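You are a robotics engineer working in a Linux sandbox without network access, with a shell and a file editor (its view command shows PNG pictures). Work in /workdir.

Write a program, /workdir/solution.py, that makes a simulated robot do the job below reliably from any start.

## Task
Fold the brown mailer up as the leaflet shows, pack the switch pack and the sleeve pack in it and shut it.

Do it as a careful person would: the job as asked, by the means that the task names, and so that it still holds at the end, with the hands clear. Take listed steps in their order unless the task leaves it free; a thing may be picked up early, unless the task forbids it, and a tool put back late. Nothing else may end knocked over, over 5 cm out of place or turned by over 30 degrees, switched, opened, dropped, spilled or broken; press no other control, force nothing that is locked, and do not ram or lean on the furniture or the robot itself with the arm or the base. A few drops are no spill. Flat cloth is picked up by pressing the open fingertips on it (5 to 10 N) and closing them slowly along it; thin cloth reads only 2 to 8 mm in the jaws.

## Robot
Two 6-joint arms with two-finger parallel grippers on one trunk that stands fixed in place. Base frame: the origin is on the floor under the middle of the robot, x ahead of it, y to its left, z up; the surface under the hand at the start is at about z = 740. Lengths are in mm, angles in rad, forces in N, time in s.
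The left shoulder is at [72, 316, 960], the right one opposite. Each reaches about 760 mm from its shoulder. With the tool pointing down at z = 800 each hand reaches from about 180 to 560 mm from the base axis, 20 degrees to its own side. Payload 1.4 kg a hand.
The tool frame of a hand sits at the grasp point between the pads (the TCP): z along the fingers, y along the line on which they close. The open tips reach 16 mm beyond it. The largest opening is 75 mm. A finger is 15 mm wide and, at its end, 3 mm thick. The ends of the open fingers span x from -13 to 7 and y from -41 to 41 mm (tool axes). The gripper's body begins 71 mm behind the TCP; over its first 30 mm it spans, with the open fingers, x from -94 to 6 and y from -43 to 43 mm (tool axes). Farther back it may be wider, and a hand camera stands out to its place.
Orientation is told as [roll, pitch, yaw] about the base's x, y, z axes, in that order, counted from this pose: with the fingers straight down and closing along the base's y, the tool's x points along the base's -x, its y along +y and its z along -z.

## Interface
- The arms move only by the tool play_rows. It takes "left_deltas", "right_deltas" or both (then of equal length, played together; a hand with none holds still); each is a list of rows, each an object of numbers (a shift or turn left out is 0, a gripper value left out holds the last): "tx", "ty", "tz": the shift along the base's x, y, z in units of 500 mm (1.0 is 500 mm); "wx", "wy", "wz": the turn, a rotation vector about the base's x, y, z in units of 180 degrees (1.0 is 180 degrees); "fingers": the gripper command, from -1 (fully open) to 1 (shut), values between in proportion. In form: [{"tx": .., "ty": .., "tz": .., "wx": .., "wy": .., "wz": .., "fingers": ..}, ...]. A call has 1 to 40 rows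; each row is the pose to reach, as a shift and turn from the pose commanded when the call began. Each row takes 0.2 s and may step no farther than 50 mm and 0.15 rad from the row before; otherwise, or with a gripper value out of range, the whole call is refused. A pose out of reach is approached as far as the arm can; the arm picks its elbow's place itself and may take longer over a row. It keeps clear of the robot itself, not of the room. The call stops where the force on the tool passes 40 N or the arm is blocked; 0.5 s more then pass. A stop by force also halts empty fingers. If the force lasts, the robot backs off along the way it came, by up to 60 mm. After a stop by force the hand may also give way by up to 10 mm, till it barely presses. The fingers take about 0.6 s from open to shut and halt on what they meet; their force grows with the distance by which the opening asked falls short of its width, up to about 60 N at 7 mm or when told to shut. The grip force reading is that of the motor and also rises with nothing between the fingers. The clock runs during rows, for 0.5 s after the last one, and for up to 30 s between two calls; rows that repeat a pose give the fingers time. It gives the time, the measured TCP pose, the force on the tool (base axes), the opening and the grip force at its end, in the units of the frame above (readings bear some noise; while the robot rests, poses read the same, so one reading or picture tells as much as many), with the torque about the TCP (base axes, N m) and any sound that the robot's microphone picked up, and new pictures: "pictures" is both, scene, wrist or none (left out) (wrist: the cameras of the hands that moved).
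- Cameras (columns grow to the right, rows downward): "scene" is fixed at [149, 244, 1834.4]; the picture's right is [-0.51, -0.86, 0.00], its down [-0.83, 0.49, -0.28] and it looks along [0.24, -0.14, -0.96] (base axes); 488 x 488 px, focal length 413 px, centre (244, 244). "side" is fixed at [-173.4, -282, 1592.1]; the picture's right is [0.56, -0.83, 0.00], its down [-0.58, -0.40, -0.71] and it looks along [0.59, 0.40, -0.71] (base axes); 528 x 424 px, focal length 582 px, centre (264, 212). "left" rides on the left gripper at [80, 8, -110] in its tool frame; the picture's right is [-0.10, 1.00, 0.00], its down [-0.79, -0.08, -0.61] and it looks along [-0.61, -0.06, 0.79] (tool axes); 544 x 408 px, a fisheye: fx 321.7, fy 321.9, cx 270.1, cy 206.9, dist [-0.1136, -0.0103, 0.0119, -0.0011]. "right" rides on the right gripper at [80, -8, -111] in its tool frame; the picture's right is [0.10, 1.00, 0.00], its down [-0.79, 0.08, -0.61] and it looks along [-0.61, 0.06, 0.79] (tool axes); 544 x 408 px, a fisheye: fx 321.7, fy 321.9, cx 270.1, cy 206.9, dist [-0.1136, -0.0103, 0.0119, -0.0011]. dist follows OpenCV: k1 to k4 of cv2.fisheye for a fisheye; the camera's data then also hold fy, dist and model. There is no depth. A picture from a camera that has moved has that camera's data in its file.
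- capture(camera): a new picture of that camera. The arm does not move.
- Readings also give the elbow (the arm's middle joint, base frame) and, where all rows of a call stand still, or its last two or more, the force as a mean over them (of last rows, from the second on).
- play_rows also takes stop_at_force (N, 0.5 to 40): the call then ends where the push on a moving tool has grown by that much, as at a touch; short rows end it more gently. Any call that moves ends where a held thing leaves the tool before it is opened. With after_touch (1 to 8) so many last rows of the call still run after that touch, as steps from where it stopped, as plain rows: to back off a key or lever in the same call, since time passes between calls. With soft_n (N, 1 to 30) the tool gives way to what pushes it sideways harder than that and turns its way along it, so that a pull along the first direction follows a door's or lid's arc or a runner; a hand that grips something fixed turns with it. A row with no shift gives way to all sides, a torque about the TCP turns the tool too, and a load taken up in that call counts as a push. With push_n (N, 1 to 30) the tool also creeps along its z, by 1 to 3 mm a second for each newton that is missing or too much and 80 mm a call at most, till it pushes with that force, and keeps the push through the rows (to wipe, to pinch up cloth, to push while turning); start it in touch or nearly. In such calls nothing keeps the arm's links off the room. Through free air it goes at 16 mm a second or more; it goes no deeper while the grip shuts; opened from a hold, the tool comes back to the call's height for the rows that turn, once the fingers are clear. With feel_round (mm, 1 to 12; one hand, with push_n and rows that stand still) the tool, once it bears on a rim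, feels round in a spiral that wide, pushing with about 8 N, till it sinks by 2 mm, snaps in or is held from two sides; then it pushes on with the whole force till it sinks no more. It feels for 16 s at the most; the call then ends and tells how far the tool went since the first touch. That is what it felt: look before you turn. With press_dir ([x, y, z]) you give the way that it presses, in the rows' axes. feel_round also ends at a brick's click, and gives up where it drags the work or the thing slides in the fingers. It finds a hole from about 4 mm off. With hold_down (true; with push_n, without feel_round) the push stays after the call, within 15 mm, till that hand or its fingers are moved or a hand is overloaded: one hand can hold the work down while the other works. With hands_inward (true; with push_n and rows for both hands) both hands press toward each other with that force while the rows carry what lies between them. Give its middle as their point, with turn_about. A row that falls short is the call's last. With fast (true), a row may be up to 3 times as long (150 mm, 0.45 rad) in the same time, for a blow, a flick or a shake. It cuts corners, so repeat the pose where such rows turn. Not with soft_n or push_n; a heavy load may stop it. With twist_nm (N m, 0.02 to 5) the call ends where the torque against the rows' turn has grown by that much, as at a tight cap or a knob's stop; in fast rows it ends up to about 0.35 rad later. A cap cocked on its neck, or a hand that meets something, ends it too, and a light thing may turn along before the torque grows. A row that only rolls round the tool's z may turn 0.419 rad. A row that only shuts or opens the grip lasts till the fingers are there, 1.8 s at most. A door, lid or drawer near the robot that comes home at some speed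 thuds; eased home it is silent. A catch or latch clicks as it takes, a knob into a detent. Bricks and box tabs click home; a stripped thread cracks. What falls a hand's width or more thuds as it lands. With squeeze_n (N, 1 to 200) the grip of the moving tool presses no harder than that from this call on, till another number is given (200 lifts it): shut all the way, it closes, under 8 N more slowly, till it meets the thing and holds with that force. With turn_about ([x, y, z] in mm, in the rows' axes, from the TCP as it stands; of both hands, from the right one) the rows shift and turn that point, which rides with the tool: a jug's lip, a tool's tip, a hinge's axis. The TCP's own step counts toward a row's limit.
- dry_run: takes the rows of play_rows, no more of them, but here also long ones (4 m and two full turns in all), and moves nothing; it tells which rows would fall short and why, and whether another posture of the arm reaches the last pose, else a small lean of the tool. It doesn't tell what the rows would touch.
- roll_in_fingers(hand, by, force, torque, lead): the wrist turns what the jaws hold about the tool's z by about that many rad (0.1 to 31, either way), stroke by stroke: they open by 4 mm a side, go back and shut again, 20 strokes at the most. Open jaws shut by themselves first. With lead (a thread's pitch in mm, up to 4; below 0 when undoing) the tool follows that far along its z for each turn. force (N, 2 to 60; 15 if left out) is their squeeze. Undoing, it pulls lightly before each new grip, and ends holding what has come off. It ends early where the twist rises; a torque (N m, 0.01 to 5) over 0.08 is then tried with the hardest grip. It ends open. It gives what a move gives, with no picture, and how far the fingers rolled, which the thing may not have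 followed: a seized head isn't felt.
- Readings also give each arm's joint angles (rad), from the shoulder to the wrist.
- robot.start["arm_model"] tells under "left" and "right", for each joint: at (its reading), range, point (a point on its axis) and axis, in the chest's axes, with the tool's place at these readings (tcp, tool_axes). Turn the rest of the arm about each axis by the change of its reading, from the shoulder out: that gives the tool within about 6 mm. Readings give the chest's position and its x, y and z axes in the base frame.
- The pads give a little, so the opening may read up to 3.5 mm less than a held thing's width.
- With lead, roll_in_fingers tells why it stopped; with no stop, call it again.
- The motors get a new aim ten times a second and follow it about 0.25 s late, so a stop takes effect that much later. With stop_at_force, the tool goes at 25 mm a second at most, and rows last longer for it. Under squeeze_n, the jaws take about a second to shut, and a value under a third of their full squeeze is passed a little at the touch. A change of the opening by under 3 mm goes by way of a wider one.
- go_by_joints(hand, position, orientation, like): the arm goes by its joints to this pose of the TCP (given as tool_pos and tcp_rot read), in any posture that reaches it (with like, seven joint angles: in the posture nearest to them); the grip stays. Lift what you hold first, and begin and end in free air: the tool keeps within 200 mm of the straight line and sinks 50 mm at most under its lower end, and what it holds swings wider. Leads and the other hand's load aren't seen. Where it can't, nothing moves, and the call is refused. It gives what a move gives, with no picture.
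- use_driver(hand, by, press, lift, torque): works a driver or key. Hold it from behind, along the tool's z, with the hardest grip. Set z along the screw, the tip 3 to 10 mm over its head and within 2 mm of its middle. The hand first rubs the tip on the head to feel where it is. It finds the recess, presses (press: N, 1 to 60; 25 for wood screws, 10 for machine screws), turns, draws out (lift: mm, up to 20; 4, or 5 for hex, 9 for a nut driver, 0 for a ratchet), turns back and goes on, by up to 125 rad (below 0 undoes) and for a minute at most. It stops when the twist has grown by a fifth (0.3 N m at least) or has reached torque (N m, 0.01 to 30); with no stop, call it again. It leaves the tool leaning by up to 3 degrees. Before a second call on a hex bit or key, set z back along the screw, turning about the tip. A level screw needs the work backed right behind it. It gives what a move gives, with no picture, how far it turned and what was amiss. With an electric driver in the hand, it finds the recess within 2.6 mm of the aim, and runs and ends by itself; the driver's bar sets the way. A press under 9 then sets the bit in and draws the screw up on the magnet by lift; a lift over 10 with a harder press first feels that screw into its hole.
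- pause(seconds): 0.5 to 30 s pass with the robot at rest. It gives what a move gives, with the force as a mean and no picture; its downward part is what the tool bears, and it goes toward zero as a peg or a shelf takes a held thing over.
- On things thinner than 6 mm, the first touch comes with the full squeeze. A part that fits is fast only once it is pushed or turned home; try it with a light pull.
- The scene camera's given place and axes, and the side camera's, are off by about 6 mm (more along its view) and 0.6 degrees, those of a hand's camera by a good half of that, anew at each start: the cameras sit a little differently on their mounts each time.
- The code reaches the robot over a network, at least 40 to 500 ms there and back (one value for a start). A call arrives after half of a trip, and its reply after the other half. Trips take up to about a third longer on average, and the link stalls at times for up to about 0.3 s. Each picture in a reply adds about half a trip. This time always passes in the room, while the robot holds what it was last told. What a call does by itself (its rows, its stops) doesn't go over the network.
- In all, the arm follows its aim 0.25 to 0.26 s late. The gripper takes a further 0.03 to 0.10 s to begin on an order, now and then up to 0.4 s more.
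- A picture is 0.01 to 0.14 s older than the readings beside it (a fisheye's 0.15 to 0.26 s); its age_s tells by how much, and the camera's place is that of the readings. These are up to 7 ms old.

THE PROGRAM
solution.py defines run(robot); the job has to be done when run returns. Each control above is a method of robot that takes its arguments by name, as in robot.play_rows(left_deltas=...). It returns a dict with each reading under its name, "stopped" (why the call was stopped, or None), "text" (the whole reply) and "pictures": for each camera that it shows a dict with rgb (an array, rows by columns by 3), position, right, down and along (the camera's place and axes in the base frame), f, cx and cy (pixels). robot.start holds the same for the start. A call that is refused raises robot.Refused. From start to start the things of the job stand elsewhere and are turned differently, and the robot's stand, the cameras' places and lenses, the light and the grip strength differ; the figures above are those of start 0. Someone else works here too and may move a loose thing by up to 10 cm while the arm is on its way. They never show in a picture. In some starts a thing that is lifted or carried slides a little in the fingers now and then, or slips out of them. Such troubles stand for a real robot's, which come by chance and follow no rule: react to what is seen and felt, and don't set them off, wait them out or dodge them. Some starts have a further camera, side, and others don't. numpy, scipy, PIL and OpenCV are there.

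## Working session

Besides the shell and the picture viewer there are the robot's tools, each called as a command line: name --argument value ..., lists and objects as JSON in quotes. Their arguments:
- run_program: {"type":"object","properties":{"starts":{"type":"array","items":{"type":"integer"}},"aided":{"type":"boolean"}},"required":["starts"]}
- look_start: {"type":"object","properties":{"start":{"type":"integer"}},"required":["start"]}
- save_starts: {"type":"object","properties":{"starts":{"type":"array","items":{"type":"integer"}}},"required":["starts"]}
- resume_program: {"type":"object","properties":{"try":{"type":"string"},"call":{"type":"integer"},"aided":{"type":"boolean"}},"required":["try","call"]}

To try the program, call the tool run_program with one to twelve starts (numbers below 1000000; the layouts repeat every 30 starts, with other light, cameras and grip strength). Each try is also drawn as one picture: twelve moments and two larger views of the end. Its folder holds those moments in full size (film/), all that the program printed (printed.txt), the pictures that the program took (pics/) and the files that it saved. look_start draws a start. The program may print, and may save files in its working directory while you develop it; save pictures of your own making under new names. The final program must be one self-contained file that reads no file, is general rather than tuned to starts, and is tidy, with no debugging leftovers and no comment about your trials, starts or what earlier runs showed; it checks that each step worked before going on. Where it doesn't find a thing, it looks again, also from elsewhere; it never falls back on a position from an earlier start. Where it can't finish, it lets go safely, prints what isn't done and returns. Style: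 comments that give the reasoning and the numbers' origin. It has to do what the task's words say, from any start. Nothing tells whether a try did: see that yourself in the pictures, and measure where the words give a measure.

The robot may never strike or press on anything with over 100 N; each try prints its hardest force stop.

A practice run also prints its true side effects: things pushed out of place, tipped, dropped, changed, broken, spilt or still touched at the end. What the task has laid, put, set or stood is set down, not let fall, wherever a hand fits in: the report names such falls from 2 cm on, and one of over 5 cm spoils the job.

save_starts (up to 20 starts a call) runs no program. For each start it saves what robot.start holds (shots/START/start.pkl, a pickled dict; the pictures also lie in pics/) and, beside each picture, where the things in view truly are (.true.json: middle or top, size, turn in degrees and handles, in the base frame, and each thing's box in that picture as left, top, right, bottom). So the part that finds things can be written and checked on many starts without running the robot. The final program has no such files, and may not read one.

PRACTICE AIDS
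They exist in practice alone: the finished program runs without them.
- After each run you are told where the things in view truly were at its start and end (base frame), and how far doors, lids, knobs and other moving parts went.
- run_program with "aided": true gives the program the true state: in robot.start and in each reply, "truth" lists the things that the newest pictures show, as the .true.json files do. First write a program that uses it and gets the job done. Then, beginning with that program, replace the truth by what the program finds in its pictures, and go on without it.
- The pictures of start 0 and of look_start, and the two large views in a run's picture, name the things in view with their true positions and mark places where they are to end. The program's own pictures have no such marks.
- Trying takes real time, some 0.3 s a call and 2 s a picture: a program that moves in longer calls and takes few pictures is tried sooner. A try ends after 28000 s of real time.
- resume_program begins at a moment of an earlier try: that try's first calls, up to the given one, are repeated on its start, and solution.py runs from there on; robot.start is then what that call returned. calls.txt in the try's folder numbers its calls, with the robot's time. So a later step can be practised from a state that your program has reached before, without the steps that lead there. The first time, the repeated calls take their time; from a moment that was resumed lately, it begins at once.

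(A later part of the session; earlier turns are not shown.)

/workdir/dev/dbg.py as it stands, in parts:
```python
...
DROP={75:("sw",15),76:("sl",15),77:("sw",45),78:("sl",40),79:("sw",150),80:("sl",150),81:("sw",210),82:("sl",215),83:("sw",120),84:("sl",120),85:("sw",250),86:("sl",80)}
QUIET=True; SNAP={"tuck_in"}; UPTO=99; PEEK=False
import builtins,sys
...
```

```bash
cd /workdir; cat src/d_rig.py src/e_bench.py
```

```text
# ---- Moving

class Trouble(Exception):
    """A step did not work."""


# Boxes round the upper arm, the forearm and the two wrist links: link, lower corner, upper corner.
ARM_BOXES = ((1, (-40, -45, -40), (40, 45, 305)), (2, (-40, -40, 20), (280, 40, 100)),
             (3, (-32, -33, -32), (105, 33, 94)), (4, (-32, -32, -32), (70, 32, 40)))


def lattice(low, high, step=1e9):
    """Points all through a box, its corners at least."""
    axes = [np.linspace(a, b, 2 + int((b - a) / step)) for a, b in zip(low, high)]
    return np.stack(np.meshgrid(*axes, indexing="ij"), -1).reshape(-1, 3)


def arm_solids(links):
    return [apply(links[k], lattice(low, high)) for k, low, high in ARM_BOXES]


def crust(solids):
    """Points on and between the corners of these solids."""
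    solids, s = np.array(solids), np.array([0, 0.25, 0.5])[:, None]
    return (solids[:, :, None, None] * s + solids[:, None, :, None] * (1 - s)).reshape(-1, 3)


def mount_gap(links):
    """How far a hand and wrist stay from the beam that carries the arms (up to x = 160, from z = 830 to 900)."""
    p = crust([*apply(links[-1], hand_solids(0)[10:]), *arm_solids(links)[2:]])
    return np.maximum(p[:, 0] - 160, abs(p[:, 2] - 865) - 35).min()


@functools.lru_cache(None)
def hand_planes(opening):
    planes = [np.unique(ConvexHull(solid).equations.round(4), axis=0) for solid in hand_solids(opening)]
    return np.array([np.resize(p, (10, 4)) for p in planes])


class Arm:
    """One arm: its last readings and the pose that it was last told."""
    load = None     # what it carries: that thing's pose in the tool frame and its half sizes
    task = None     # what it does in touch with something, if anything
    way_out = None  # how it lets go of that: an opening and a shift in the tool's axes
    bound = 525     # how far out to its side any part of it may go; this much it needs to work at all
    doubt = 0.5     # how far a new estimate of the commanded pose is to replace the old one

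    def __init__(self, hand, world, start):
        self.hand, self.world = hand, world
        self.sign, self.tag = SIGN[hand], hand[0].upper()
        self.told = read_pose(start, hand)  # the commanded pose, as the robot counts it
        self.lag = np.zeros(6)              # which way each joint last moved, from -1 to 1
        self.trim = np.zeros(6)             # added to the command to take out what the joints still fall short
        self.force = np.zeros(3)            # the push that is asked for
        self.read(start)
        self.goal = self.now()              # where the tool is truly meant to be

    def read(self, reply):
        self.q = read_joints(reply, self.hand)
        self.opening = reply[self.hand + "_opening"]
        self.felt = np.array(reply[self.hand + "_ft_force"], float)

    def strain(self):
        """How far the joints trail their command."""
        q = joints_for(self.hand, self.told)
        return np.zeros(6) if q is None else q - self.q

    def resync(self):
        """Rows are steps from a commanded pose that no reply tells, and a stop changes it. But a free arm
        trails it only by the friction of its joints, which shows where it is."""
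        strain = DRAG * self.lag + SAG * weight_torques(self.hand, chain(self.hand, self.q)) / STIFF
        self.told = between(self.told, chain(self.hand, self.q + strain)[-1], self.doubt)
        self.doubt = max(0.25, self.doubt / (1 + self.doubt))

    def now(self):
        return self.world.tool(self.hand, self.q, self.strain())

    def tip(self):
        return apply(self.now(), TIP)

    def miss(self):
        return self.tip() - apply(self.goal, TIP)

    def shortfall(self):
        return self.posture(self.goal) - self.posture(self.now())

    def posture(self, T):
        """The true joint angles for a pose at which the arm is or nearly is."""
        q = self.world.true_joints(self.hand, T)
        return self.q + rad(self.world.x[World.AT[self.hand]][:6]) if q is None else q

    def solids(self):
        return list(apply(self.now(), hand_solids(self.opening))) + arm_solids(chain(self.hand, self.q))

    def room(self, T):
        """How far (rad) the joints stay from their ends at this pose; below 0 out of reach."""
        q = self.world.true_joints(self.hand, T)
        if q is None:
            return -1.0
        q = q - rad(self.world.x[World.AT[self.hand]][:6])
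        return min((q - LIMITS[:, 0]).min(), (LIMITS[:, 1] - q).min())

    def clearance(self, T, openings, points, table=TABLE):
        """How far the arm at T and its load stay from these points, the table and the robot's own mount."""
        q = self.world.true_joints(self.hand, T)
        if q is None:
            return -99.0
        links = chain(self.hand, q)
        links = T @ inv(links[-1]) @ np.array(links)
        corners = np.array([*apply(T, hand_solids(max(openings))), *arm_solids(links)[:0:-1]])
        gaps = [corners[..., 2].min() - table, self.bound - (self.sign * corners[..., 1]).max(), mount_gap(links)]
        if gaps[-1] < 60:       # the robot's own check goes by the readings
            gaps.append(mount_gap(chain(self.hand, self.command(T, np.zeros(3)))))
        p = apply(inv(T), points)
        p = p[(abs(p - (7, 0, -92)) < (140, 100, 148)).all(1)]
        for planes in map(hand_planes, openings) if len(p) else ():
            gaps.append((planes[..., :3] @ p.T + planes[..., 3:]).max(1).min())
        high = points[points[:, 2] > TABLE + 50]
        boxes = [(links[k], lower, upper, high) for k, lower, upper in ARM_BOXES[1:] if len(high)]
        if self.load is not None:
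            seat, half = self.load
            boxes.append((T @ seat, -half, half, points))
            gaps.append(apply(T @ seat, lattice(-half, half))[:, 2].min() - table)
        for frame, lower, upper, near in boxes:
            p = apply(inv(frame), near)
            gaps.append(np.maximum(lower - p, p - upper).max(1).min())
        return min(gaps)

    def command(self, T, force, lag=0):
        """The joint angles to command so that the tool comes to T and pushes with this force."""
        q = self.world.true_joints(self.hand, T)
        links = chain(self.hand, q)
        J = jacobian(self.hand, links, apply(T, TIP))
        bend = J @ force / STIFF
        # The robot calls the arm blocked when it trails its command by some 12 cm: push less than that takes.
        bend /= max(1, np.linalg.norm(bend @ J) / 0.1)
        strain = bend + SAG * weight_torques(self.hand, links) / STIFF + DRAG * lag
        return self.world.reading_for(self.hand, q, strain) + strain

    def order(self, T, force):
        """The next row's pose, for the tool to come to T and push with this force."""
        q = self.world.true_joints(self.hand, T)
        if q is None:
            raise Trouble(f"the {self.hand} hand can't reach {T[:3, 3].round()}")
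        self.lag = np.clip(self.lag + (q - self.posture(self.goal)) / rad(0.15), -1, 1)
        self.goal, self.force = T, np.array(force, float)
        # The robot won't take a command that lies in its own mount, so there the push is lighter.
        for share in (1, 0.8, 0.6, 0.4, 0.2, 0):
            q = self.command(T, share * self.force, self.lag) + self.trim
            if not self.force.any() or mount_gap(chain(self.hand, q)) > 5:
                break
        inside = np.clip(q, LIMITS[:, 0] + 0.02, LIMITS[:, 1] - 0.02)
        if abs(inside - q).max() > 0.12:
            raise Trouble(f"the {self.hand} arm can't take the posture {q.round(2)} for {T[:3, 3].round()}")
        return chain(self.hand, inside)[-1]

    def line(self, *stops, speed=80.0):
        """Rows (pose, force, opening) that take the fingertip straight from stop to stop at this speed (mm/s)."""
        rows, A, before = [], self.goal @ pose(None, TIP), self.force
        for stop in stops:
            stop = stop if isinstance(stop, dict) else {"to": stop}
            B = stop["to"] @ pose(None, TIP) if "to" in stop else A
            force = np.array(stop.get("force", (0, 0, 0)), float)
            step = stop.get("speed", speed) * 0.2
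            n = int(np.ceil(max(stop.get("rows", 1), np.linalg.norm(B[:3, 3] - A[:3, 3]) / step,
                                np.linalg.norm(rotvec(B[:3, :3] @ A[:3, :3].T)) / 0.11,
                                np.linalg.norm(force - before) / 4)))
            rows += [(between(A, B, k / n) @ pose(None, -TIP), before + (force - before) * k / n, stop.get("open"))
                     for k in range(1, n + 1)]
            A, before = B, force
        return rows


class Rig:
    """The robot, seen through the calibration."""

    def __init__(self, robot):
        self.robot, self.world = robot, World()
        self.arms = {h: Arm(h, self.world, robot.start) for h in HANDS}
        self.left, self.right = self.arms.values()
        self.fixed = [c for c in ("scene", "side") if c in robot.start["pictures"]]
        self.given_mount = {h: inv(read_pose(robot.start, h)) @ View(h, robot.start["pictures"][h]).given
                            for h in HANDS}
        self.world.mount = dict(self.given_mount)
        self.heard, self.things = "", {}

    def play(self, plans, **options):
        """Play the rows of one arm or of both ({arm: rows}); the shorter plan waits at its end."""
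        count = max(len(rows) for rows in plans.values())
        before = {arm: (arm.goal, arm.force, arm.lag) for arm in plans}
        try:
            steps = [{arm: (arm.order(T, force), opening) for arm, plan in plans.items()
                      for T, force, opening in [plan[min(k, len(plan) - 1)]]} for k in range(count)]
        except Trouble:
            for arm in plans:
                arm.goal, arm.force, arm.lag = before[arm]
            raise
        held = {arm: (arm.told, None) for arm in self.arms.values() if arm not in plans}
        for _ in range(4):
            steps, why = self._play_steps(steps, options)
            if not why:
                return
            # A fingertip that skips on the table trips the force limit for an instant; that drops the
            # commands of both hands. With no load left, the rest of the move is taken up again.
            # So it is when a flap that was only pushed along gets away from the fingers.
            harmless = "limit" in why or "left the tool" in why and all(arm.load is None for arm in plans)
            if not harmless or max(np.linalg.norm(arm.felt) for arm in self.arms.values()) > 25:
                break
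            steps = [{**{arm: (arm.told, None) for arm in plans}, **held}] + [{**held, **step} for step in steps]
        for arm in self.arms.values():
            arm.goal, arm.force, arm.lag, arm.trim = arm.now(), np.zeros(3), np.zeros(6), np.zeros(6)
        raise Trouble(why)

    def _play_steps(self, steps, options):
        """Send the commands in calls of 40 rows; gives those that are left after a stop, and its reason."""
        fine, last = [], {arm: arm.told for arm in steps[0]}
        for step in steps:
            parts = int(np.ceil(max(max(np.linalg.norm(T[:3, 3] - last[a][:3, 3]) / 49, 0.5,
                                        np.linalg.norm(rotvec(T[:3, :3] @ last[a][:3, :3].T)) / 0.147)
                                    for a, (T, _) in step.items())))
            fine += [{a: (between(last[a], T, j / parts), opening) for a, (T, opening) in step.items()}
                     for j in range(1, parts + 1)]
            last = {a: T for a, (T, _) in step.items()}
        for k in range(0, len(fine), 40):
            why = self._send(fine[k:k + 40], options)
            if why:
                row = re.search(r"row (\d+)", why)
                return fine[k + (max(int(row[1]) - 2, 0) if row else 0):], why
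        return [], None

    def _send(self, steps, options):
        call = {}
        for arm in steps[0]:
            rows = call[arm.hand + "_deltas"] = []
            for T, opening in (step[arm] for step in steps):
                change = np.r_[(T[:3, 3] - arm.told[:3, 3]) / 500, rotvec(T[:3, :3] @ arm.told[:3, :3].T) / np.pi]
                rows.append(dict(zip(("tx", "ty", "tz", "wx", "wy", "wz"), map(float, change))))
                if opening is not None:
                    rows[-1]["fingers"] = float(1 - opening / 37.5)
        reply = self.robot.play_rows(**call, **options)
        self.heard += reply["text"]
        why = reply["stopped"] or next((line for line in reply["text"].split("\n") if "out of reach" in line), None)
        for arm in self.arms.values():
            arm.read(reply)
            if reply["stopped"] or why and arm in steps[-1]:
                arm.told, arm.doubt = read_pose(reply, arm.hand), 0.9
            elif arm in steps[-1]:
                arm.told = steps[-1][arm][0]
        return why

    def move(self, arm, *stops, speed=80.0, **options):
        self.play({arm: arm.line(*stops, speed=speed)}, **options)

    def other(self, arm):
        return self.right if arm is self.left else self.left

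    def card(self, **angles):
        """Points all over the mailer, folded as it is but for these creases."""
        return np.concatenate([apply(F, SKIN[name]) for name, F in self.world.panels(**angles).items()])

    def obstacles(self, arm):
        """Points on all that this arm must keep off: the mailer, the other things and the other arm."""
        other = np.unique((crust(self.other(arm).solids()) / 8).round(), axis=0) * 8
        return np.concatenate([self.card(), other, *self.things.values()])

    def route(self, arm, T, opening=None):
        """Rows to T that keep clear of everything: two trees of postures grow from the ends till they meet."""
        if arm.room(T) < -0.05:
            raise Trouble(f"the {arm.hand} hand can't reach {T[:3, 3].round()}")
        points, ends = self.obstacles(arm), [arm.posture(E) for E in (arm.goal, T)]
        widths = {round(arm.opening), round(arm.opening if opening is None else opening)}
        base = T @ inv(chain(arm.hand, ends[1])[-1])
        tight = [(apply(E, TIP), arm.clearance(E, widths, points)) for E in (arm.goal, T)]
        lever = np.array([400, 350, 350, 250, 200, 130])    # about the mm that the hand goes for each rad

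        def far(a, b):
            return np.linalg.norm((a - b) * lever, axis=-1)

        def check(q):
            """The pose, its room, and what that lacks of 20 mm (the arm cuts corners), or less near a tight end."""
            P = base @ chain(arm.hand, q)[-1]
            free = arm.clearance(P, widths, points)
            return P, free, min(20, *(g + 0.12 * np.linalg.norm(apply(P, TIP) - p) for p, g in tight)) - free

        def reach(a, b, slack):
            """The postures on the straight way from a towards b, as far as it is free."""
            way, free = [a], 0
            while far(way[-1], b) > 0.01:
                q = way[-1] + (b - way[-1]) * min(1, np.clip(free - 10, 12, 45) / far(way[-1], b))
                _, free, lack = check(q)
< truncated lines 293-415 >
...   unsure = ()     # the creases that the move under way may leave at any angle
    latched = ""    # the sides, L and R, whose tabs are home

    def bench(self):
        return bench_at(*self.place())

    def place(self):
        return np.array([self.world["x"], self.world["y"], wrap(self.world["yaw"] + 90)])

    def put(self, point, R, at=TIP):
        return self.bench() @ hand_at(point, R, at)

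    def along(self, *vector):
        return self.bench()[:3, :3] @ np.array(vector, float)

    # Seeing

    def track(self):
        """Look from above whether the mailer has been shifted, and follow it if so."""
        w, view = self.world, self.view("scene")
        score, x, y, yaw = find_mailer(view, w, 140, w["yaw"] + np.arange(-48, 49, 3))
        shifted_ = score > find_mailer(view, w, 4, [w["yaw"]])[0] + 0.05
        if shifted_:
            w.expect(x=(x, 6), y=(y, 6), yaw=(yaw, 3))
        if w.spread("yaw") > 2.5:
            w.fit([view])
        return shifted_

    def see(self, moved=1.0, doubt=(), cameras=HANDS, **beliefs):
        """Bring the mailer's place and creases up to date. It may have moved by so many mm; the beliefs say
        what the last move should have left, and the creases in doubt may be at any angle."""
        w = self.world
        held_fast = [part + tag for tag in self.latched for part in ("fear", "bear", "outer", "top", "inner")]
        w.loosen(moved, **{name: 2.5 for name, F in w.panels().items() if name != "floor" and name not in held_fast
                           and w.spread(name) < 5 and apply(F, OUTLINES[name])[:, 2].max() > TABLE + 10})
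        w.expect(**beliefs)
        # A shift seen from above may also be a flap that stands otherwise than believed, so both places are tried.
        priors = [w.saved()]
        if moved > 5 or w.spread("yaw") > 3.5:
            self.track()
            priors.append(w.saved())
        views, results = [self.view(name) for name in cameras], []
        for prior in priors:
            w.restore(prior)
            results.append((self.explain(views, doubt), w.saved(), prior))
        share, fitted, prior = max(results, key=lambda result: result[0])
        w.restore(fitted if share > 0.35 else prior)
        if share <= 0.35:
            raise Trouble("the mailer does not look as it should")
        return share

    def explain(self, views, doubt):
        """Fit the model to these pictures, trying all shapes of the flaps in doubt."""
        w, before = self.world, self.world.saved()
        share = w.fit(views)
        for name in doubt:
            names, angles = SHAPES.get(name, ([name], np.arange(-24, 125, 4.0)[:, None]))
            angles = np.r_[[[w[n] for n in names]], angles]
            scores = w.scan(views, names, angles, self.table)
            # Each degree from the belief has to be paid for with 3 mm2; an ear that stands out gives 600 and more.
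            scores[1:] -= 60 + 3 * abs(angles[1:] - angles[0]).max(1)
            if scores.argmax():
                w.restore(before)
                w.expect(**{n: (angle, 8) for n, angle in zip(names, angles[scores.argmax()])})
                before = w.saved()
                share = w.fit(views)
        return share

    def watch(self, *arms, opening=75, level=False):
        """Free hands go to where their cameras look into the mailer from their side, or level across its top."""
        x, y, height, yaw, lean = (-15, 150, 32, 88, 40) if level else (-25, 180, 170, 75, 26)
        for arm in arms:
            self.release(arm)
            *middle, heading = self.place()
            self.travel(arm, bench_at(*middle, np.clip(heading, -12, 12))
                        @ hand_at((x, arm.sign * y, height), aim(-arm.sign * yaw, lean)), opening)

    def rest(self, *arms):
        for arm in arms:
            self.release(arm)
            self.travel(arm, hand_at((290, arm.sign * 410, 920), aim(arm.sign * 15, 15)), 75)

    # Taking hold and letting go

    def approach(self, arm, task, target, opening, back=(0, 0, -50)):
        """Bring the hand to `back` (tool axes) short of target(). Unless the other hand holds the mailer,
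        someone may shift it meanwhile, and then the hand follows it."""
        self.release(arm)
        for _ in range(3):
            self.travel(arm, target() @ pose(None, back), opening)
            if self.other(arm).task or not self.track():
                break
            self.see(3)
        arm.task, arm.way_out = task, (opening, back)

    def release(self, *arms):
        """Take the force off, open the jaws and draw back the way the hand came."""
        for arm in arms:
            if arm.task:
                (opening, back), arm.task = arm.way_out, None
                ways = [arm.goal @ pose(None, back), shifted(arm.goal, 40 * Z), arm.goal]
                self.move(arm, {}, dict(open=opening, rows=1 + 2 * (abs(opening - arm.opening) > 3)),
                          max(ways, key=lambda T: min(arm.room(T), -0.03)), speed=70, squeeze_n=200)

    def pinch(self, arm, least=0.6):
        """Shut the jaws on card. One thickness reads 1 to 3 mm, since the pads give."""
        self.move(arm, dict(open=0, rows=5))
        if not least < arm.opening < least + 6:
            raise Trouble(f"the {arm.hand} hand's jaws read {arm.opening} mm on the {arm.task}")

    def press_pose(self, point, R, opening):
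        return self.put(point, R, low_corner(R, opening))

    def flap_pose(self, arm):
        return max((self.press_pose((0, arm.sign * 163, 3), aim(-arm.sign * yaw, 35), 75) for yaw in (90, 70, 50, 30)),
                   key=lambda T: min(arm.room(T), 0.3))

    def hold_flap(self, arm):
        """Pin the blank by the flat side flap, with both fingertips so that it can't turn."""
        if arm.task != "side flap":
            self.approach(arm, "side flap", lambda: self.flap_pose(arm), 75, (0, 0, -32))
            self.move(arm, self.flap_pose(arm), dict(force=-18 * Z), speed=40)

    def front_pose(self, arm, angle=None):
        w = self.world
        fold = w.panels(front=w["front"] if angle is None else angle)["front"] @ inv(w.panels(front=90)["front"])
        return fold @ self.put((-56.5, arm.sign * 38, 30), aim(-arm.sign * 90, 42))

    def hold_front(self, arm, angle):
        """Pinch the front wall from above, set it to this angle and press it down."""
        if arm.task != "front wall":
            self.approach(arm, "front wall", lambda: self.front_pose(arm), 30, (0, 0, -60))
            self.move(arm, self.front_pose(arm), speed=50)
            self.pinch(arm)
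        self.move(arm, dict(to=self.front_pose(arm, angle), force=-9 * Z, rows=4))
        self.world.expect(front=(angle, 4))

    def side_pose(self, arm):
        return self.put((-18, arm.sign * 90, 30), aim(0, 37))

    def side_hold(self, arm):
        return [(arm, self.side_pose(arm), -10 * Z)]

    def hold_side(self, arm, force=8):
        """Pinch the finished side wall (10 mm thick) from above and press it down."""
        if arm.task != "side wall":
            self.approach(arm, "side wall", lambda: self.side_pose(arm), 32, (-26, 0, -51))
            self.move(arm, self.side_pose(arm), speed=60)
            self.pinch(arm, 6)
        self.move(arm, dict(force=-force * Z))

    # Shifting the mailer

    def crowding(self, card):
        """A function of the bench frame: what these points of the mailer would lack of 12 mm from other things."""
        card = apply(inv(self.bench()), card[::2])
        tree = cKDTree(np.concatenate([[(0, 0, 0)], *(p for name, p in self.things.items() if name != "leaflet")]))

        def lack(G):
            points = apply(G, card)
            gaps = self.table.leaflet_gap(points), tree.query(points, distance_upper_bound=12)[0].min()
            return sum(max(0, 12 - gap) for gap in gaps) + max(0, self.table.edge + 75 - G[0, 3])
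        return lack

    def bring(self, wish, poses, shapes=(), by=None):
        """The wrists turn little, so each step wants the mailer in a place of its own. Find the place nearest to
        the wish where these hand poses have room, and the mailer too, also in the shapes that it will take;
        then shift it there: with one hand on a finished side wall, else by dragging."""
        B, things = self.bench(), np.concatenate([[(0, 0, 0)], *self.things.values()])
        crowding = self.crowding(np.concatenate([self.card(), *shapes]))

        def lack(place, most=np.inf):
            G = bench_at(*place)
            total = 6 * crowding(G)
            for arm, T, force in poses:
                if total < most:
                    T = G @ inv(B) @ T
                    room, free = arm.room(T), arm.clearance(T, {30}, things, 0)
                    if room > -1 and force.any():
                        free = min(free, mount_gap(chain(arm.hand, arm.command(T, force))))
                    total += 600 * max(0, 0.06 - room) + 4 * max(0, 10 - free)
            return total
        steps = np.array(list(itertools.product(range(-100, 41, 10), range(-60, 61, 15), range(-12, 13, 3))))
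        distances, least, goal = np.linalg.norm(steps * (0.4, 0.5, 2), axis=1), np.inf, None
        for k in distances.argsort():
            if distances[k] >= least:
                break
            cost = distances[k] + lack(wish + steps[k], least - distances[k])
            if cost < least:
                least, goal = cost, wish + steps[k]
        for k in range(16):
            off = goal - self.place()
            if np.hypot(*off[:2]) < 22 and abs(wrap(off[2])) < 5 and lack(self.place()) <= lack(goal) + 20 + 10 * k:
                return
            self.slide(by, goal) if by else self.drag(goal)
        raise Trouble("the mailer can't be brought to where the hands reach it")

    def slide(self, arm, goal):
        """Shift the box by its side wall, with the other hand out of the way of the lid."""
        other = self.other(arm)
        if other.task or abs(wrap(goal[2] - self.place()[2])) > 15:
            self.rest(other)
        self.hold_side(arm, 1)
        B = self.bench()
        self.move(arm, *[dict(to=between(B, bench_at(*goal), s) @ inv(B) @ arm.goal, force=-Z)
                         for s in np.linspace(0, 1, 7)[1:]], dict(force=-8 * Z))
        self.world.expect(x=(goal[0], 6), y=(goal[1], 6), yaw=(goal[2] - 90, 3))
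        self.see(cameras=("scene", arm.hand))

    def next_place(self, goal):
        """Where one stroke is to take the blank: up to 25 degrees and 45 mm on, clear of the other things."""
        now, crowding = self.place(), self.crowding(self.card())

        def middle(place):      # of the whole blank, which turns in the least room about this point
            return apply(bench_at(*place), 44 * X)[:2]
        ahead, turning, options = middle(goal) - middle(now), wrap(goal[2] - now[2]), []
        for share, dx, dy in itertools.product((1, 0.5, 0), (0, -8, -20, -40, -70), (0, -20, 20, -50, 50)):
            step = ahead / max(1, np.linalg.norm(ahead) / 45) + (dx, dy)
            step /= max(1, np.linalg.norm(step) / 45)
            part = share * np.clip(turning, -25, 25)
            place = np.r_[middle(now) + step - middle((0, 0, now[2] + part)), now[2] + part]
            options.append((np.linalg.norm(ahead - step) / 2 + 3 * abs(turning - part)
                            + 3 * sum(crowding(bench_at(*p)) for p in (place, (now + place) / 2)), tuple(place)))
        return min(options)[1]

    def strokes(self, arm, place):
        """Where this hand can press on flat card, best first, and how far it then goes to take the blank to that place.
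        Card grips the table as well as it grips the finger, so it follows by only 0.6 of the stroke."""
        g, F, D, card = arm.sign, self.world.panels(), bench_at(*place) @ inv(self.bench()), self.card()
        raised = card[card[:, 2] > TABLE + 10]
        standing, later = (np.concatenate([[(0, 0, 0)], p, *self.things.values()]) for p in (raised, apply(D, raised)))
        spots = [apply(F[NAMES[panel_at(np.array([s * u, v]))]], (s * u, v, HALF)) for s in (1, -1)
                 for u, v in ((178, 0), (125, 0), (25, 240), (90, 185), (90, -85), (40, 0))]
        for p in sorted(spots, key=lambda p: -g * (p + apply(D, p))[1]):
            way = (apply(D, p) - p) / 0.6
            start = p + Z - way * min(0.2, 20 / (np.linalg.norm(way) + 1))
            bearing = deg(np.arctan2(p[1] - 300 * g, p[0] - 60))
            if p[2] < TABLE + 7 and min(start[0], start[0] + way[0]) > self.table.edge + 20:
                for R in (aim(-g * 60, 20, g * 10), aim(bearing, 30), aim(bearing, 50), aim(-g * 80, 5, g * 10)):
                    T = hand_at(start, R)
                    if all(arm.room(P) > 0.08 and arm.clearance(P, {0}, near, 0) > 8
                           for P, near in ((T, standing), (shifted(T, 22 * Z), standing), (shifted(T, way), later),
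                                           (shifted(T, way) @ pose(None, -60 * Z), later))):
                        yield T, way

    def pair_of_strokes(self, place):
        """The best strokes of the two hands with which the arms stay 5 cm apart."""
        L, R = self.left, self.right

        def apart(left, right):
            a, b = (crust([*apply(T, hand_solids(0)), *arm_solids(chain(arm.hand, arm.posture(T)))])
                    for arm, T in ((L, left), (R, right)))
            return left[1, 3] > right[1, 3] and cKDTree(a).query(b, distance_upper_bound=50)[0].min() > 50
        pairs = itertools.product(*(enumerate(self.strokes(arm, place)) for arm in (L, R)))
        for (_, a), (_, b) in sorted(pairs, key=lambda pair: pair[0][0] + pair[1][0]):
            if apart(a[0], b[0]) and apart(shifted(*a), shifted(*b)):
                return {L: a, R: b}
        raise Trouble("the hands reach no flat part of the blank")

    def drag(self, goal):
        """One stroke with a shut fingertip of each hand."""
        arms = self.left, self.right
        self.release(*arms)
        place = self.next_place(goal)
        strokes = self.pair_of_strokes(place)
        for arm in sorted(arms, key=lambda arm: -np.linalg.norm(self.other(arm).tip() - strokes[arm][0][:3, 3])):
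            self.travel(arm, shifted(strokes[arm][0], 22 * Z), 0)
        if self.track():
            return
        plans = {}
        for arm, (T, way) in strokes.items():
            force = 3.3 * way / (np.linalg.norm(way) + 1) - 5 * Z     # friction is about 0.7
            plans[arm] = arm.line(dict(to=T, speed=35), dict(force=-5 * Z), dict(force=force),
                                  dict(to=shifted(T, way), force=force, rows=10), dict(force=force, rows=2),
                                  dict(force=-3 * Z, rows=2), dict(to=shifted(T, way) @ pose(None, -60 * Z), speed=150))
            arm.task, arm.way_out = "blank", (0, (0, 0, -40))
        self.play(plans)
        self.left.task = self.right.task = None
        self.see(x=(place[0], 12), y=(place[1], 12), yaw=(place[2] - 90, 5))
```

```bash
cd /workdir; sed -n 195,350p runs/092_start119/calls.txt | grep -v capture | cut -c1-110; cat dev/v.py
```

```text
195 516.6 s play_rows
196 520.3 s play_rows
197 525.1 s play_rows
198 537.8 s pause
199 539.8 s play_rows
200 543.0 s play_rows
202 546.6 s play_rows
203 550.8 s play_rows
204 551.7 s play_rows
209 556.3 s play_rows
210 559.6 s play_rows
212 565.9 s play_rows
216 570.3 s play_rows
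217 574.6 s play_rows
219 577.3 s play_rows
220 579.2 s play_rows
221 580.8 s play_rows
223 586.2 s play_rows
224 592.0 s play_rows
225 604.7 s pause
226 606.9 s play_rows
227 611.5 s play_rows
230 613.4 s play_rows
231 614.9 s play_rows
233 620.2 s play_rows
235 629.4 s play_rows
236 632.3 s play_rows
238 635.6 s play_rows
239 637.4 s play_rows
240 639.3 s play_rows
241 641.5 s play_rows
242 644.2 s play_rows
243 649.5 s play_rows
245 655.4 s play_rows
246 662.9 s play_rows
247 666.5 s play_rows
248 669.6 s play_rows
249 672.8 s play_rows
250 675.4 s play_rows
251 679.0 s play_rows
256 682.3 s play_rows
257 685.7 s play_rows
259 687.9 s play_rows
260 689.9 s play_rows
261 692.0 s play_rows
262 694.9 s play_rows
263 700.4 s play_rows
265 703.4 s play_rows
267 705.9 s play_rows
268 707.8 s play_rows
269 709.3 s play_rows
271 714.8 s play_rows
272 720.7 s play_rows
273 724.2 s play_rows
274 726.8 s play_rows
275 728.3 s play_rows
276 733.8 s play_rows
277 739.5 s play_rows
278 742.5 s play_rows
279 746.3 s play_rows
282 750.4 s play_rows
283 753.0 s play_rows
284 753.9 s play_rows
289 756.9 s play_rows
290 761.0 s play_rows
292 763.2 s play_rows
293 765.1 s play_rows
294 767.3 s play_rows
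295 770.0 s play_rows
296 775.3 s play_rows
298 778.3 s play_rows
300 781.0 s play_rows
301 782.9 s play_rows
302 784.6 s play_rows
304 789.9 s play_rows
305 795.7 s play_rows
306 799.3 s play_rows
307 801.8 s play_rows
308 803.4 s play_rows
309 808.6 s play_rows
310 813.9 s play_rows
311 816.8 s play_rows
312 820.6 s play_rows
315 824.8 s play_rows
316 827.4 s play_rows
317 828.3 s play_rows
322 831.4 s play_rows
323 835.6 s play_rows
325 837.9 s play_rows
326 839.8 s play_rows
327 842.0 s play_rows
328 844.7 s play_rows
329 850.0 s play_rows
331 853.4 s play_rows
333 856.0 s play_rows
334 858.0 s play_rows
335 859.5 s play_rows
337 864.6 s play_rows
338 870.5 s play_rows
339 874.0 s play_rows
340 876.6 s play_rows
341 878.2 s play_rows
342 883.0 s play_rows
343 888.2 s play_rows
344 891.2 s play_rows
345 895.1 s play_rows
348 899.2 s play_rows
349 903.3 s play_rows
350 908.0 s play_rows
"""v.py RUN cols scale [crop=x0,y0,x1,y1] [m] tag:cam ...  -> dev/a.png ; m = overlay model"""
import sys,pickle; sys.path.insert(0,'/workdir/dev')
from q import *
def shots(run):
    f=open(glob.glob('/workdir/runs/%s*'%run)[0]+'/shots.pkl','rb'); out=[]
    while True:
        try: out.append(pickle.load(f))
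        except EOFError: return out
def mkview(d):
    v=View.__new__(View); v.__dict__.update(d)
    if v.rgb.ndim<3: v.rgb=cv2.imdecode(v.rgb,1); v.hidden=cv2.imdecode(v.hidden,0)
    v.soft=cv2.GaussianBlur(v.rgb.astype(np.float32),(0,0),0.7); return v
def mkworld(s):
    w=World(); w.__dict__.update({k:(v.copy() if hasattr(v,'copy') else v) for k,v in s['world'].items()}); return w
def paint(v,w,sc,crop=None,model=True,label=""):
    im=cv2.resize(v.rgb[...,::-1],None,fx=sc,fy=sc,interpolation=cv2.INTER_CUBIC if sc>1 else cv2.INTER_AREA)
    if model:
        F=w.panels()
        for n in NAMES:
            o=np.array(PANELS[n][3],float); o=np.concatenate([np.linspace(a,b,6) for a,b in zip(o,np.roll(o,-1,0))])
            cv2.polylines(im,[((v.project(v.T,apply(F[n],np.c_[o,np.zeros(len(o))]))+.5)*sc*8).astype(np.int32)],True,(0,255,255),1,cv2.LINE_AA,3)
    if crop is None and v.name not in HANDS:
        c=v.project(v.T,apply(w.floor(),(0,30,40))); r=210*v.f[0]/np.linalg.norm(v.T[:3,3]-w.floor()[:3,3])
        k=408/(2*r); im=cv2.warpAffine(im,np.array([[k,0,(272-c[0]*k)*sc],[0,k,(204-c[1]*k)*sc]]),(int(544*sc),int(408*sc)),flags=cv2.INTER_CUBIC)
    elif crop: im=im[int(crop[1]*sc):int(crop[3]*sc),int(crop[0]*sc):int(crop[2]*sc)].copy()
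    cv2.putText(im,label,(3,12),0,0.45,(255,255,255),1,cv2.LINE_AA); return im
def sheet(ims,cols):
    h,w=max(i.shape[0] for i in ims),max(i.shape[1] for i in ims); S=np.zeros((h*-(-len(ims)//cols),w*cols,3),np.uint8)
    for k,i in enumerate(ims): S[k//cols*h:k//cols*h+i.shape[0],k%cols*w:k%cols*w+i.shape[1]]=i
    cv2.imwrite('/workdir/dev/a.png',S)
if __name__=="__main__":
    S=shots(sys.argv[1]); crop=None; model=False; ims=[]
    for a in sys.argv[4:]:
        if a=="m": model=not model
        elif a.startswith("crop="): crop=eval(a[5:] or "None")
        else:
            t,c=a.split(":"); s,d=[(s,d) for s in S if t in (s['tag'],str(s['n'])) for d in s['views'] if d['name'].startswith(c)][-1]
            ims.append(paint(mkview(d),mkworld(s),float(sys.argv[3]),crop,model,a))
    sheet(ims,int(sys.argv[2]))
```

```bash
cd /workdir; ls runs/092_start119/pics | grep png | sed -n 60,130p | tr '\n' ' '; sed -n 190,260p runs/092_start119/calls.txt | grep capture | tr '\n' ';'
```

```text
160_scene.png 161_left.png 162_right.png 163_scene.png 166_scene.png 168_scene.png 169_left.png 170_right.png 172_scene.png 174_left.png 175_right.png 187_scene.png 188_left.png 189_right.png 190_scene.png 194_scene.png 198_left.png 210_left.png 211_scene.png 215_scene.png 219_right.png 231_right.png 235_scene.png 236_left.png 237_right.png 238_scene.png 241_scene.png 243_scene.png 244_left.png 245_right.png 248_scene.png 252_right.png 259_right.png 260_scene.png 263_right.png 265_right.png 268_right.png 276_right.png 284_scene.png 285_left.png 286_right.png 287_scene.png 290_scene.png 296_left.png 298_scene.png 302_right.png 313_scene.png 314_right.png 318_scene.png 319_left.png 320_right.png 321_scene.png 324_scene.png 330_left.png 332_scene.png 336_right.png 347_scene.png 348_right.png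 352_scene.png 353_left.png 354_right.png 355_scene.png 358_scene.png 364_left.png 366_scene.png 370_right.png 380_scene.png 381_right.png 191 489.5 s capture;201 543.2 s capture;205 551.9 s capture;206 552.5 s capture;207 552.8 s capture;208 553.5 s capture;211 559.9 s capture;213 566.1 s capture;214 566.6 s capture;215 567.0 s capture;218 574.9 s capture;222 581.0 s capture;228 611.7 s capture;229 612.2 s capture;232 615.1 s capture;234 620.4 s capture;237 632.5 s capture;244 649.7 s capture;252 679.2 s capture;253 679.7 s capture;254 680.1 s capture;255 680.9 s capture;258 685.9 s capture;
```

```bash
cd /workdir; cat > dev/p.py <<'E'
"""p.py RUN cols scale name... -> dev/a.png from the run's own pics"""
import sys,cv2,numpy as np
run,cols,sc=sys.argv[1],int(sys.argv[2]),float(sys.argv[3]); ims=[]
for n in sys.argv[4:]:
    im=cv2.imread('/workdir/runs/%s/pics/%s.png'%(run,n))
    if 'scene' in n: im=cv2.resize(im[170:335,140:360],(544,408),interpolation=cv2.INTER_CUBIC)
    im=cv2.resize(im,(int(544*sc),int(408*sc)),interpolation=cv2.INTER_AREA); cv2.putText(im,n,(3,12),0,0.45,(255,255,255),1,cv2.LINE_AA); ims.append(im)
h,w=ims[0].shape[:2]; S=np.zeros((h*-(-len(ims)//cols),w*cols,3),np.uint8)
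for k,i in enumerate(ims): S[k//cols*h:k//cols*h+h,k%cols*w:k%cols*w+w]=i
cv2.imwrite('/workdir/dev/a.png',S)
E
python3 dev/p.py 092_start119 4 0.7 211_scene 219_right 231_right 235_scene 236_left 245_right 252_right 259_right 263_right 268_right 276_right 284_scene 285_left 286_right 302_right 314_right
```

```text
(no output)
```

View /workdir/dev/a.png

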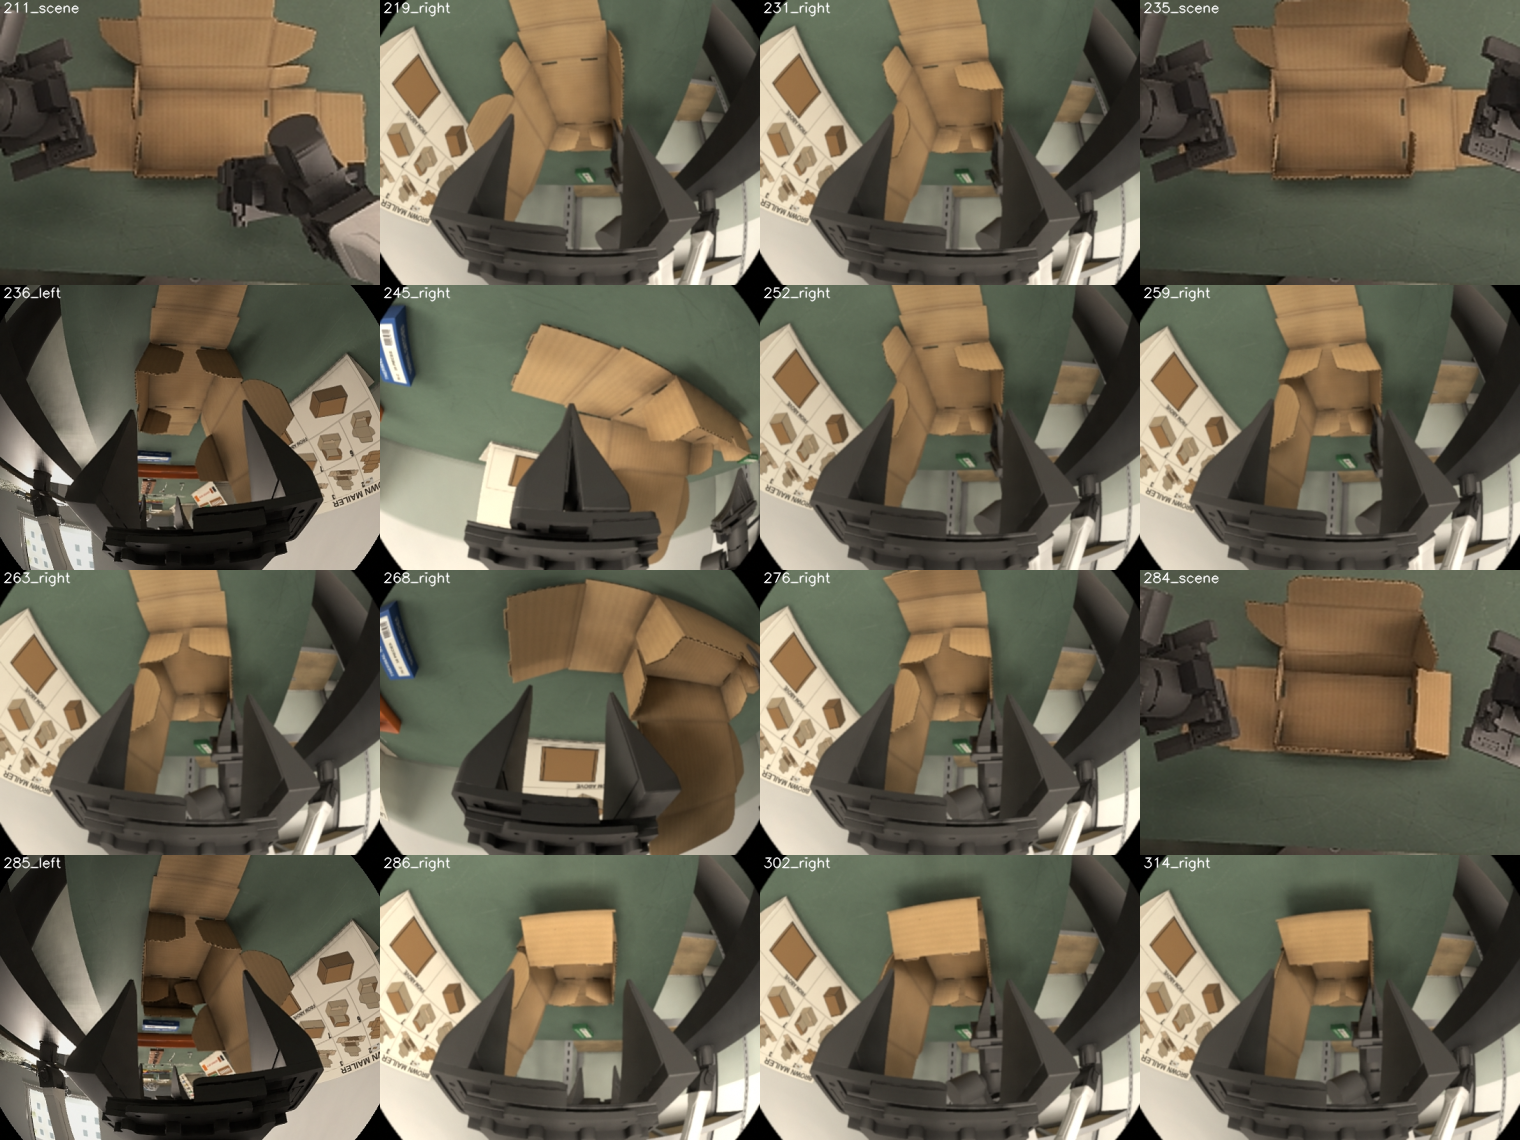

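```bash
cd /workdir; sed -i 's/^DROP=.*/DROP={}/' dev/dbg.py; sed -i 's/SNAP={"tuck_in"}/SNAP=set()/' dev/dbg.py; bash dev/mk.sh; sed -n 290,397p src/d_rig.py; sed -n 1,22p src/e_bench.py
```

```text
            while far(way[-1], b) > 0.01:
                q = way[-1] + (b - way[-1]) * min(1, np.clip(free - 10, 12, 45) / far(way[-1], b))
                _, free, lack = check(q)
                if lack > slack:
                    break
                way.append(q)
            return way

        def grow(tree, target, slack):
            nearest = int(far(np.array([path[-1] for path in tree]), target).argmin())
            way = reach(tree[nearest][-1], target, slack)
            tree += [tree[nearest] + [q] for q in way[1:]]
            return tree[-1 if len(way) > 1 else nearest]
        trees, dice = [[[q]] for q in ends], np.random.default_rng(0)
        shifts = np.array([(0, 0, 0), (0, 0, 60), (0, 70, 20), (-60, 0, 30), (-30, 60, 120)]) * (1, SIGN[arm.hand], 1)
        first = [self.world.true_joints(arm.hand, pose(None, d) @ E) for d in shifts for E in (arm.goal, T)]
        for k in range(1200):
            slack = min(2 + k / 40, 11)
            target = first[k] if k < len(first) else None
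            if target is None:
                target = (ends[k % 2] + (ends[1 - k % 2] - ends[k % 2]) * dice.random()
                          + dice.normal(0, (0.4, 0.5, 0.5, 0.4, 0.3, 0.3)))
            if k > 1:
                target = np.clip(target, LIMITS[:, 0] + 0.12, LIMITS[:, 1] - 0.12)
            one = grow(trees[k % 2], target, slack)
            other = grow(trees[1 - k % 2], one[-1], slack)
            if far(one[-1], other[-1]) <= 0.01:
                break
        else:
            raise Trouble(f"the {arm.hand} hand finds no clear way to {T[:3, 3].round()}")
        way = (one + other[-2::-1])[::-1 if k % 2 else 1]
        for _ in range(8 * (len(way) - 2)):     # short cuts
            i, j = sorted(dice.integers(0, len(way) - 1, 2))
            a, b = (way[n] + (way[n + 1] - way[n]) * dice.choice(ways) for n, ways in ((i, (0, 0.5)), (j, (0.5, 1))))
            if i < j and far(reach(a, b, slack / 2)[-1], b) <= 0.01:
                way = way[:i + 1] + [a, b] + way[j + 1:]
                way = way[:1] + [q for p, q in zip(way, way[1:]) if far(p, q) > 0.01]
        # 170 mm/s in the open, and half of that where there is little room.
        rows, step = [], 17
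        for a, b in zip(way, way[1:]):
            while far(a, b) > 0.01:
                a = a + (b - a) * min(1, step / far(a, b))
                P, free, _ = check(a)
                rows.append((P, np.zeros(3), opening))
                step = 34 if free > 35 else 17
        return rows or [(T, np.zeros(3), opening)]

    def travel(self, arm, T, opening=None):
        rows = self.route(arm, T, opening)
        if len(rows) < 3 and opening is not None and abs(opening - arm.opening) > 3:
            rows += rows[-1:] * 2
        elif np.allclose(T, arm.goal, atol=0.1):
            return
        arm.trim = np.zeros(6)
        self.play({arm: rows})
        if len(rows) > 5 and arm.load is None:
            arm.resync()

    def settle(self, *arms, within=1.0):
        """Nudge free arms on till their fingertips are where they should be."""
        for _ in range(3):
            off = [arm for arm in arms if np.linalg.norm(arm.miss()) > within]
            if not off:
                break
            for arm in off:
                short = arm.shortfall()
                lag = np.clip(arm.lag + short / rad(0.15), -1, 1)
                arm.trim = np.clip(arm.trim + short * (0.8 - 0.2 * abs(lag - arm.lag)), -0.02, 0.02)
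                arm.lag = lag
            self.play({arm: [(arm.goal, arm.force, None)] for arm in off})

    def wait(self, seconds):
        while seconds > 0:
            self.robot.pause(seconds=min(seconds, 30))
            seconds -= 30

    def view(self, name):
        """A new picture, with the arms masked out."""
        view = View(name, self.robot.capture(camera=name)["pictures"][name])
        if name in HANDS:
            arm = self.arms[name]
            q = joints_for(name, view.given @ inv(self.given_mount[name]))
            arm.q = arm.q if q is None else q
            view.joints, view.strain = arm.q, arm.strain()
        view.T = self.world.camera(view)
        for arm in self.arms.values():
            if arm.hand == name:
                view.hide(self.world.mount[name], hand_solids(arm.opening)[:11], 5)
            else:
                view.hide(view.T, arm.solids(), 6 if name in HANDS else 3)
        return view


def aim(yaw=0.0, lean=0.0, spin=0.0):
    """The tool's axes: spun about the fingers, which then lean so that they point towards `yaw`."""
    return turn(Z, yaw) @ turn(Y, -lean) @ turn(Z, spin) @ DOWN


def hand_at(point, R, at=TIP):
    """The tool pose with these axes that has its point `at` on `point`."""
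    return pose(R, np.array(point, float) - R @ at)


def low_corner(R, opening):
    """The point of the fingertips that meets a level surface first."""
    corners = np.array([(x, y * (opening / 2 + 2), 16) for x in (-5, 6) for y in (1, -1)])
    height = corners @ R[2]
    return corners[height < height.min() + 0.3].mean(0)


def bench_at(x, y, heading):
    return pose(turn(Z, heading), (x, y, TABLE))


def poses_of(arm, stops):
    stops = [stop if isinstance(stop, dict) else {"to": stop} for stop in stops]
    return [(arm, stop["to"], stop.get("force", np.zeros(3))) for stop in stops if "to" in stop]


class Bench(Rig):
    """Seeing, holding and shifting the mailer. Most poses are given in the bench frame, which goes with the
    mailer: its origin is on the table under the middle of the floor, x points to the lid and y to the left.
    A place of the mailer is that frame's x, y and heading."""
    table = None
    measured = 0    # how many arms are calibrated
    unsure = ()     # the creases that the move under way may leave at any angle
    latched = ""    # the sides, L and R, whose tabs are home

    def bench(self):
        return bench_at(*self.place())
```

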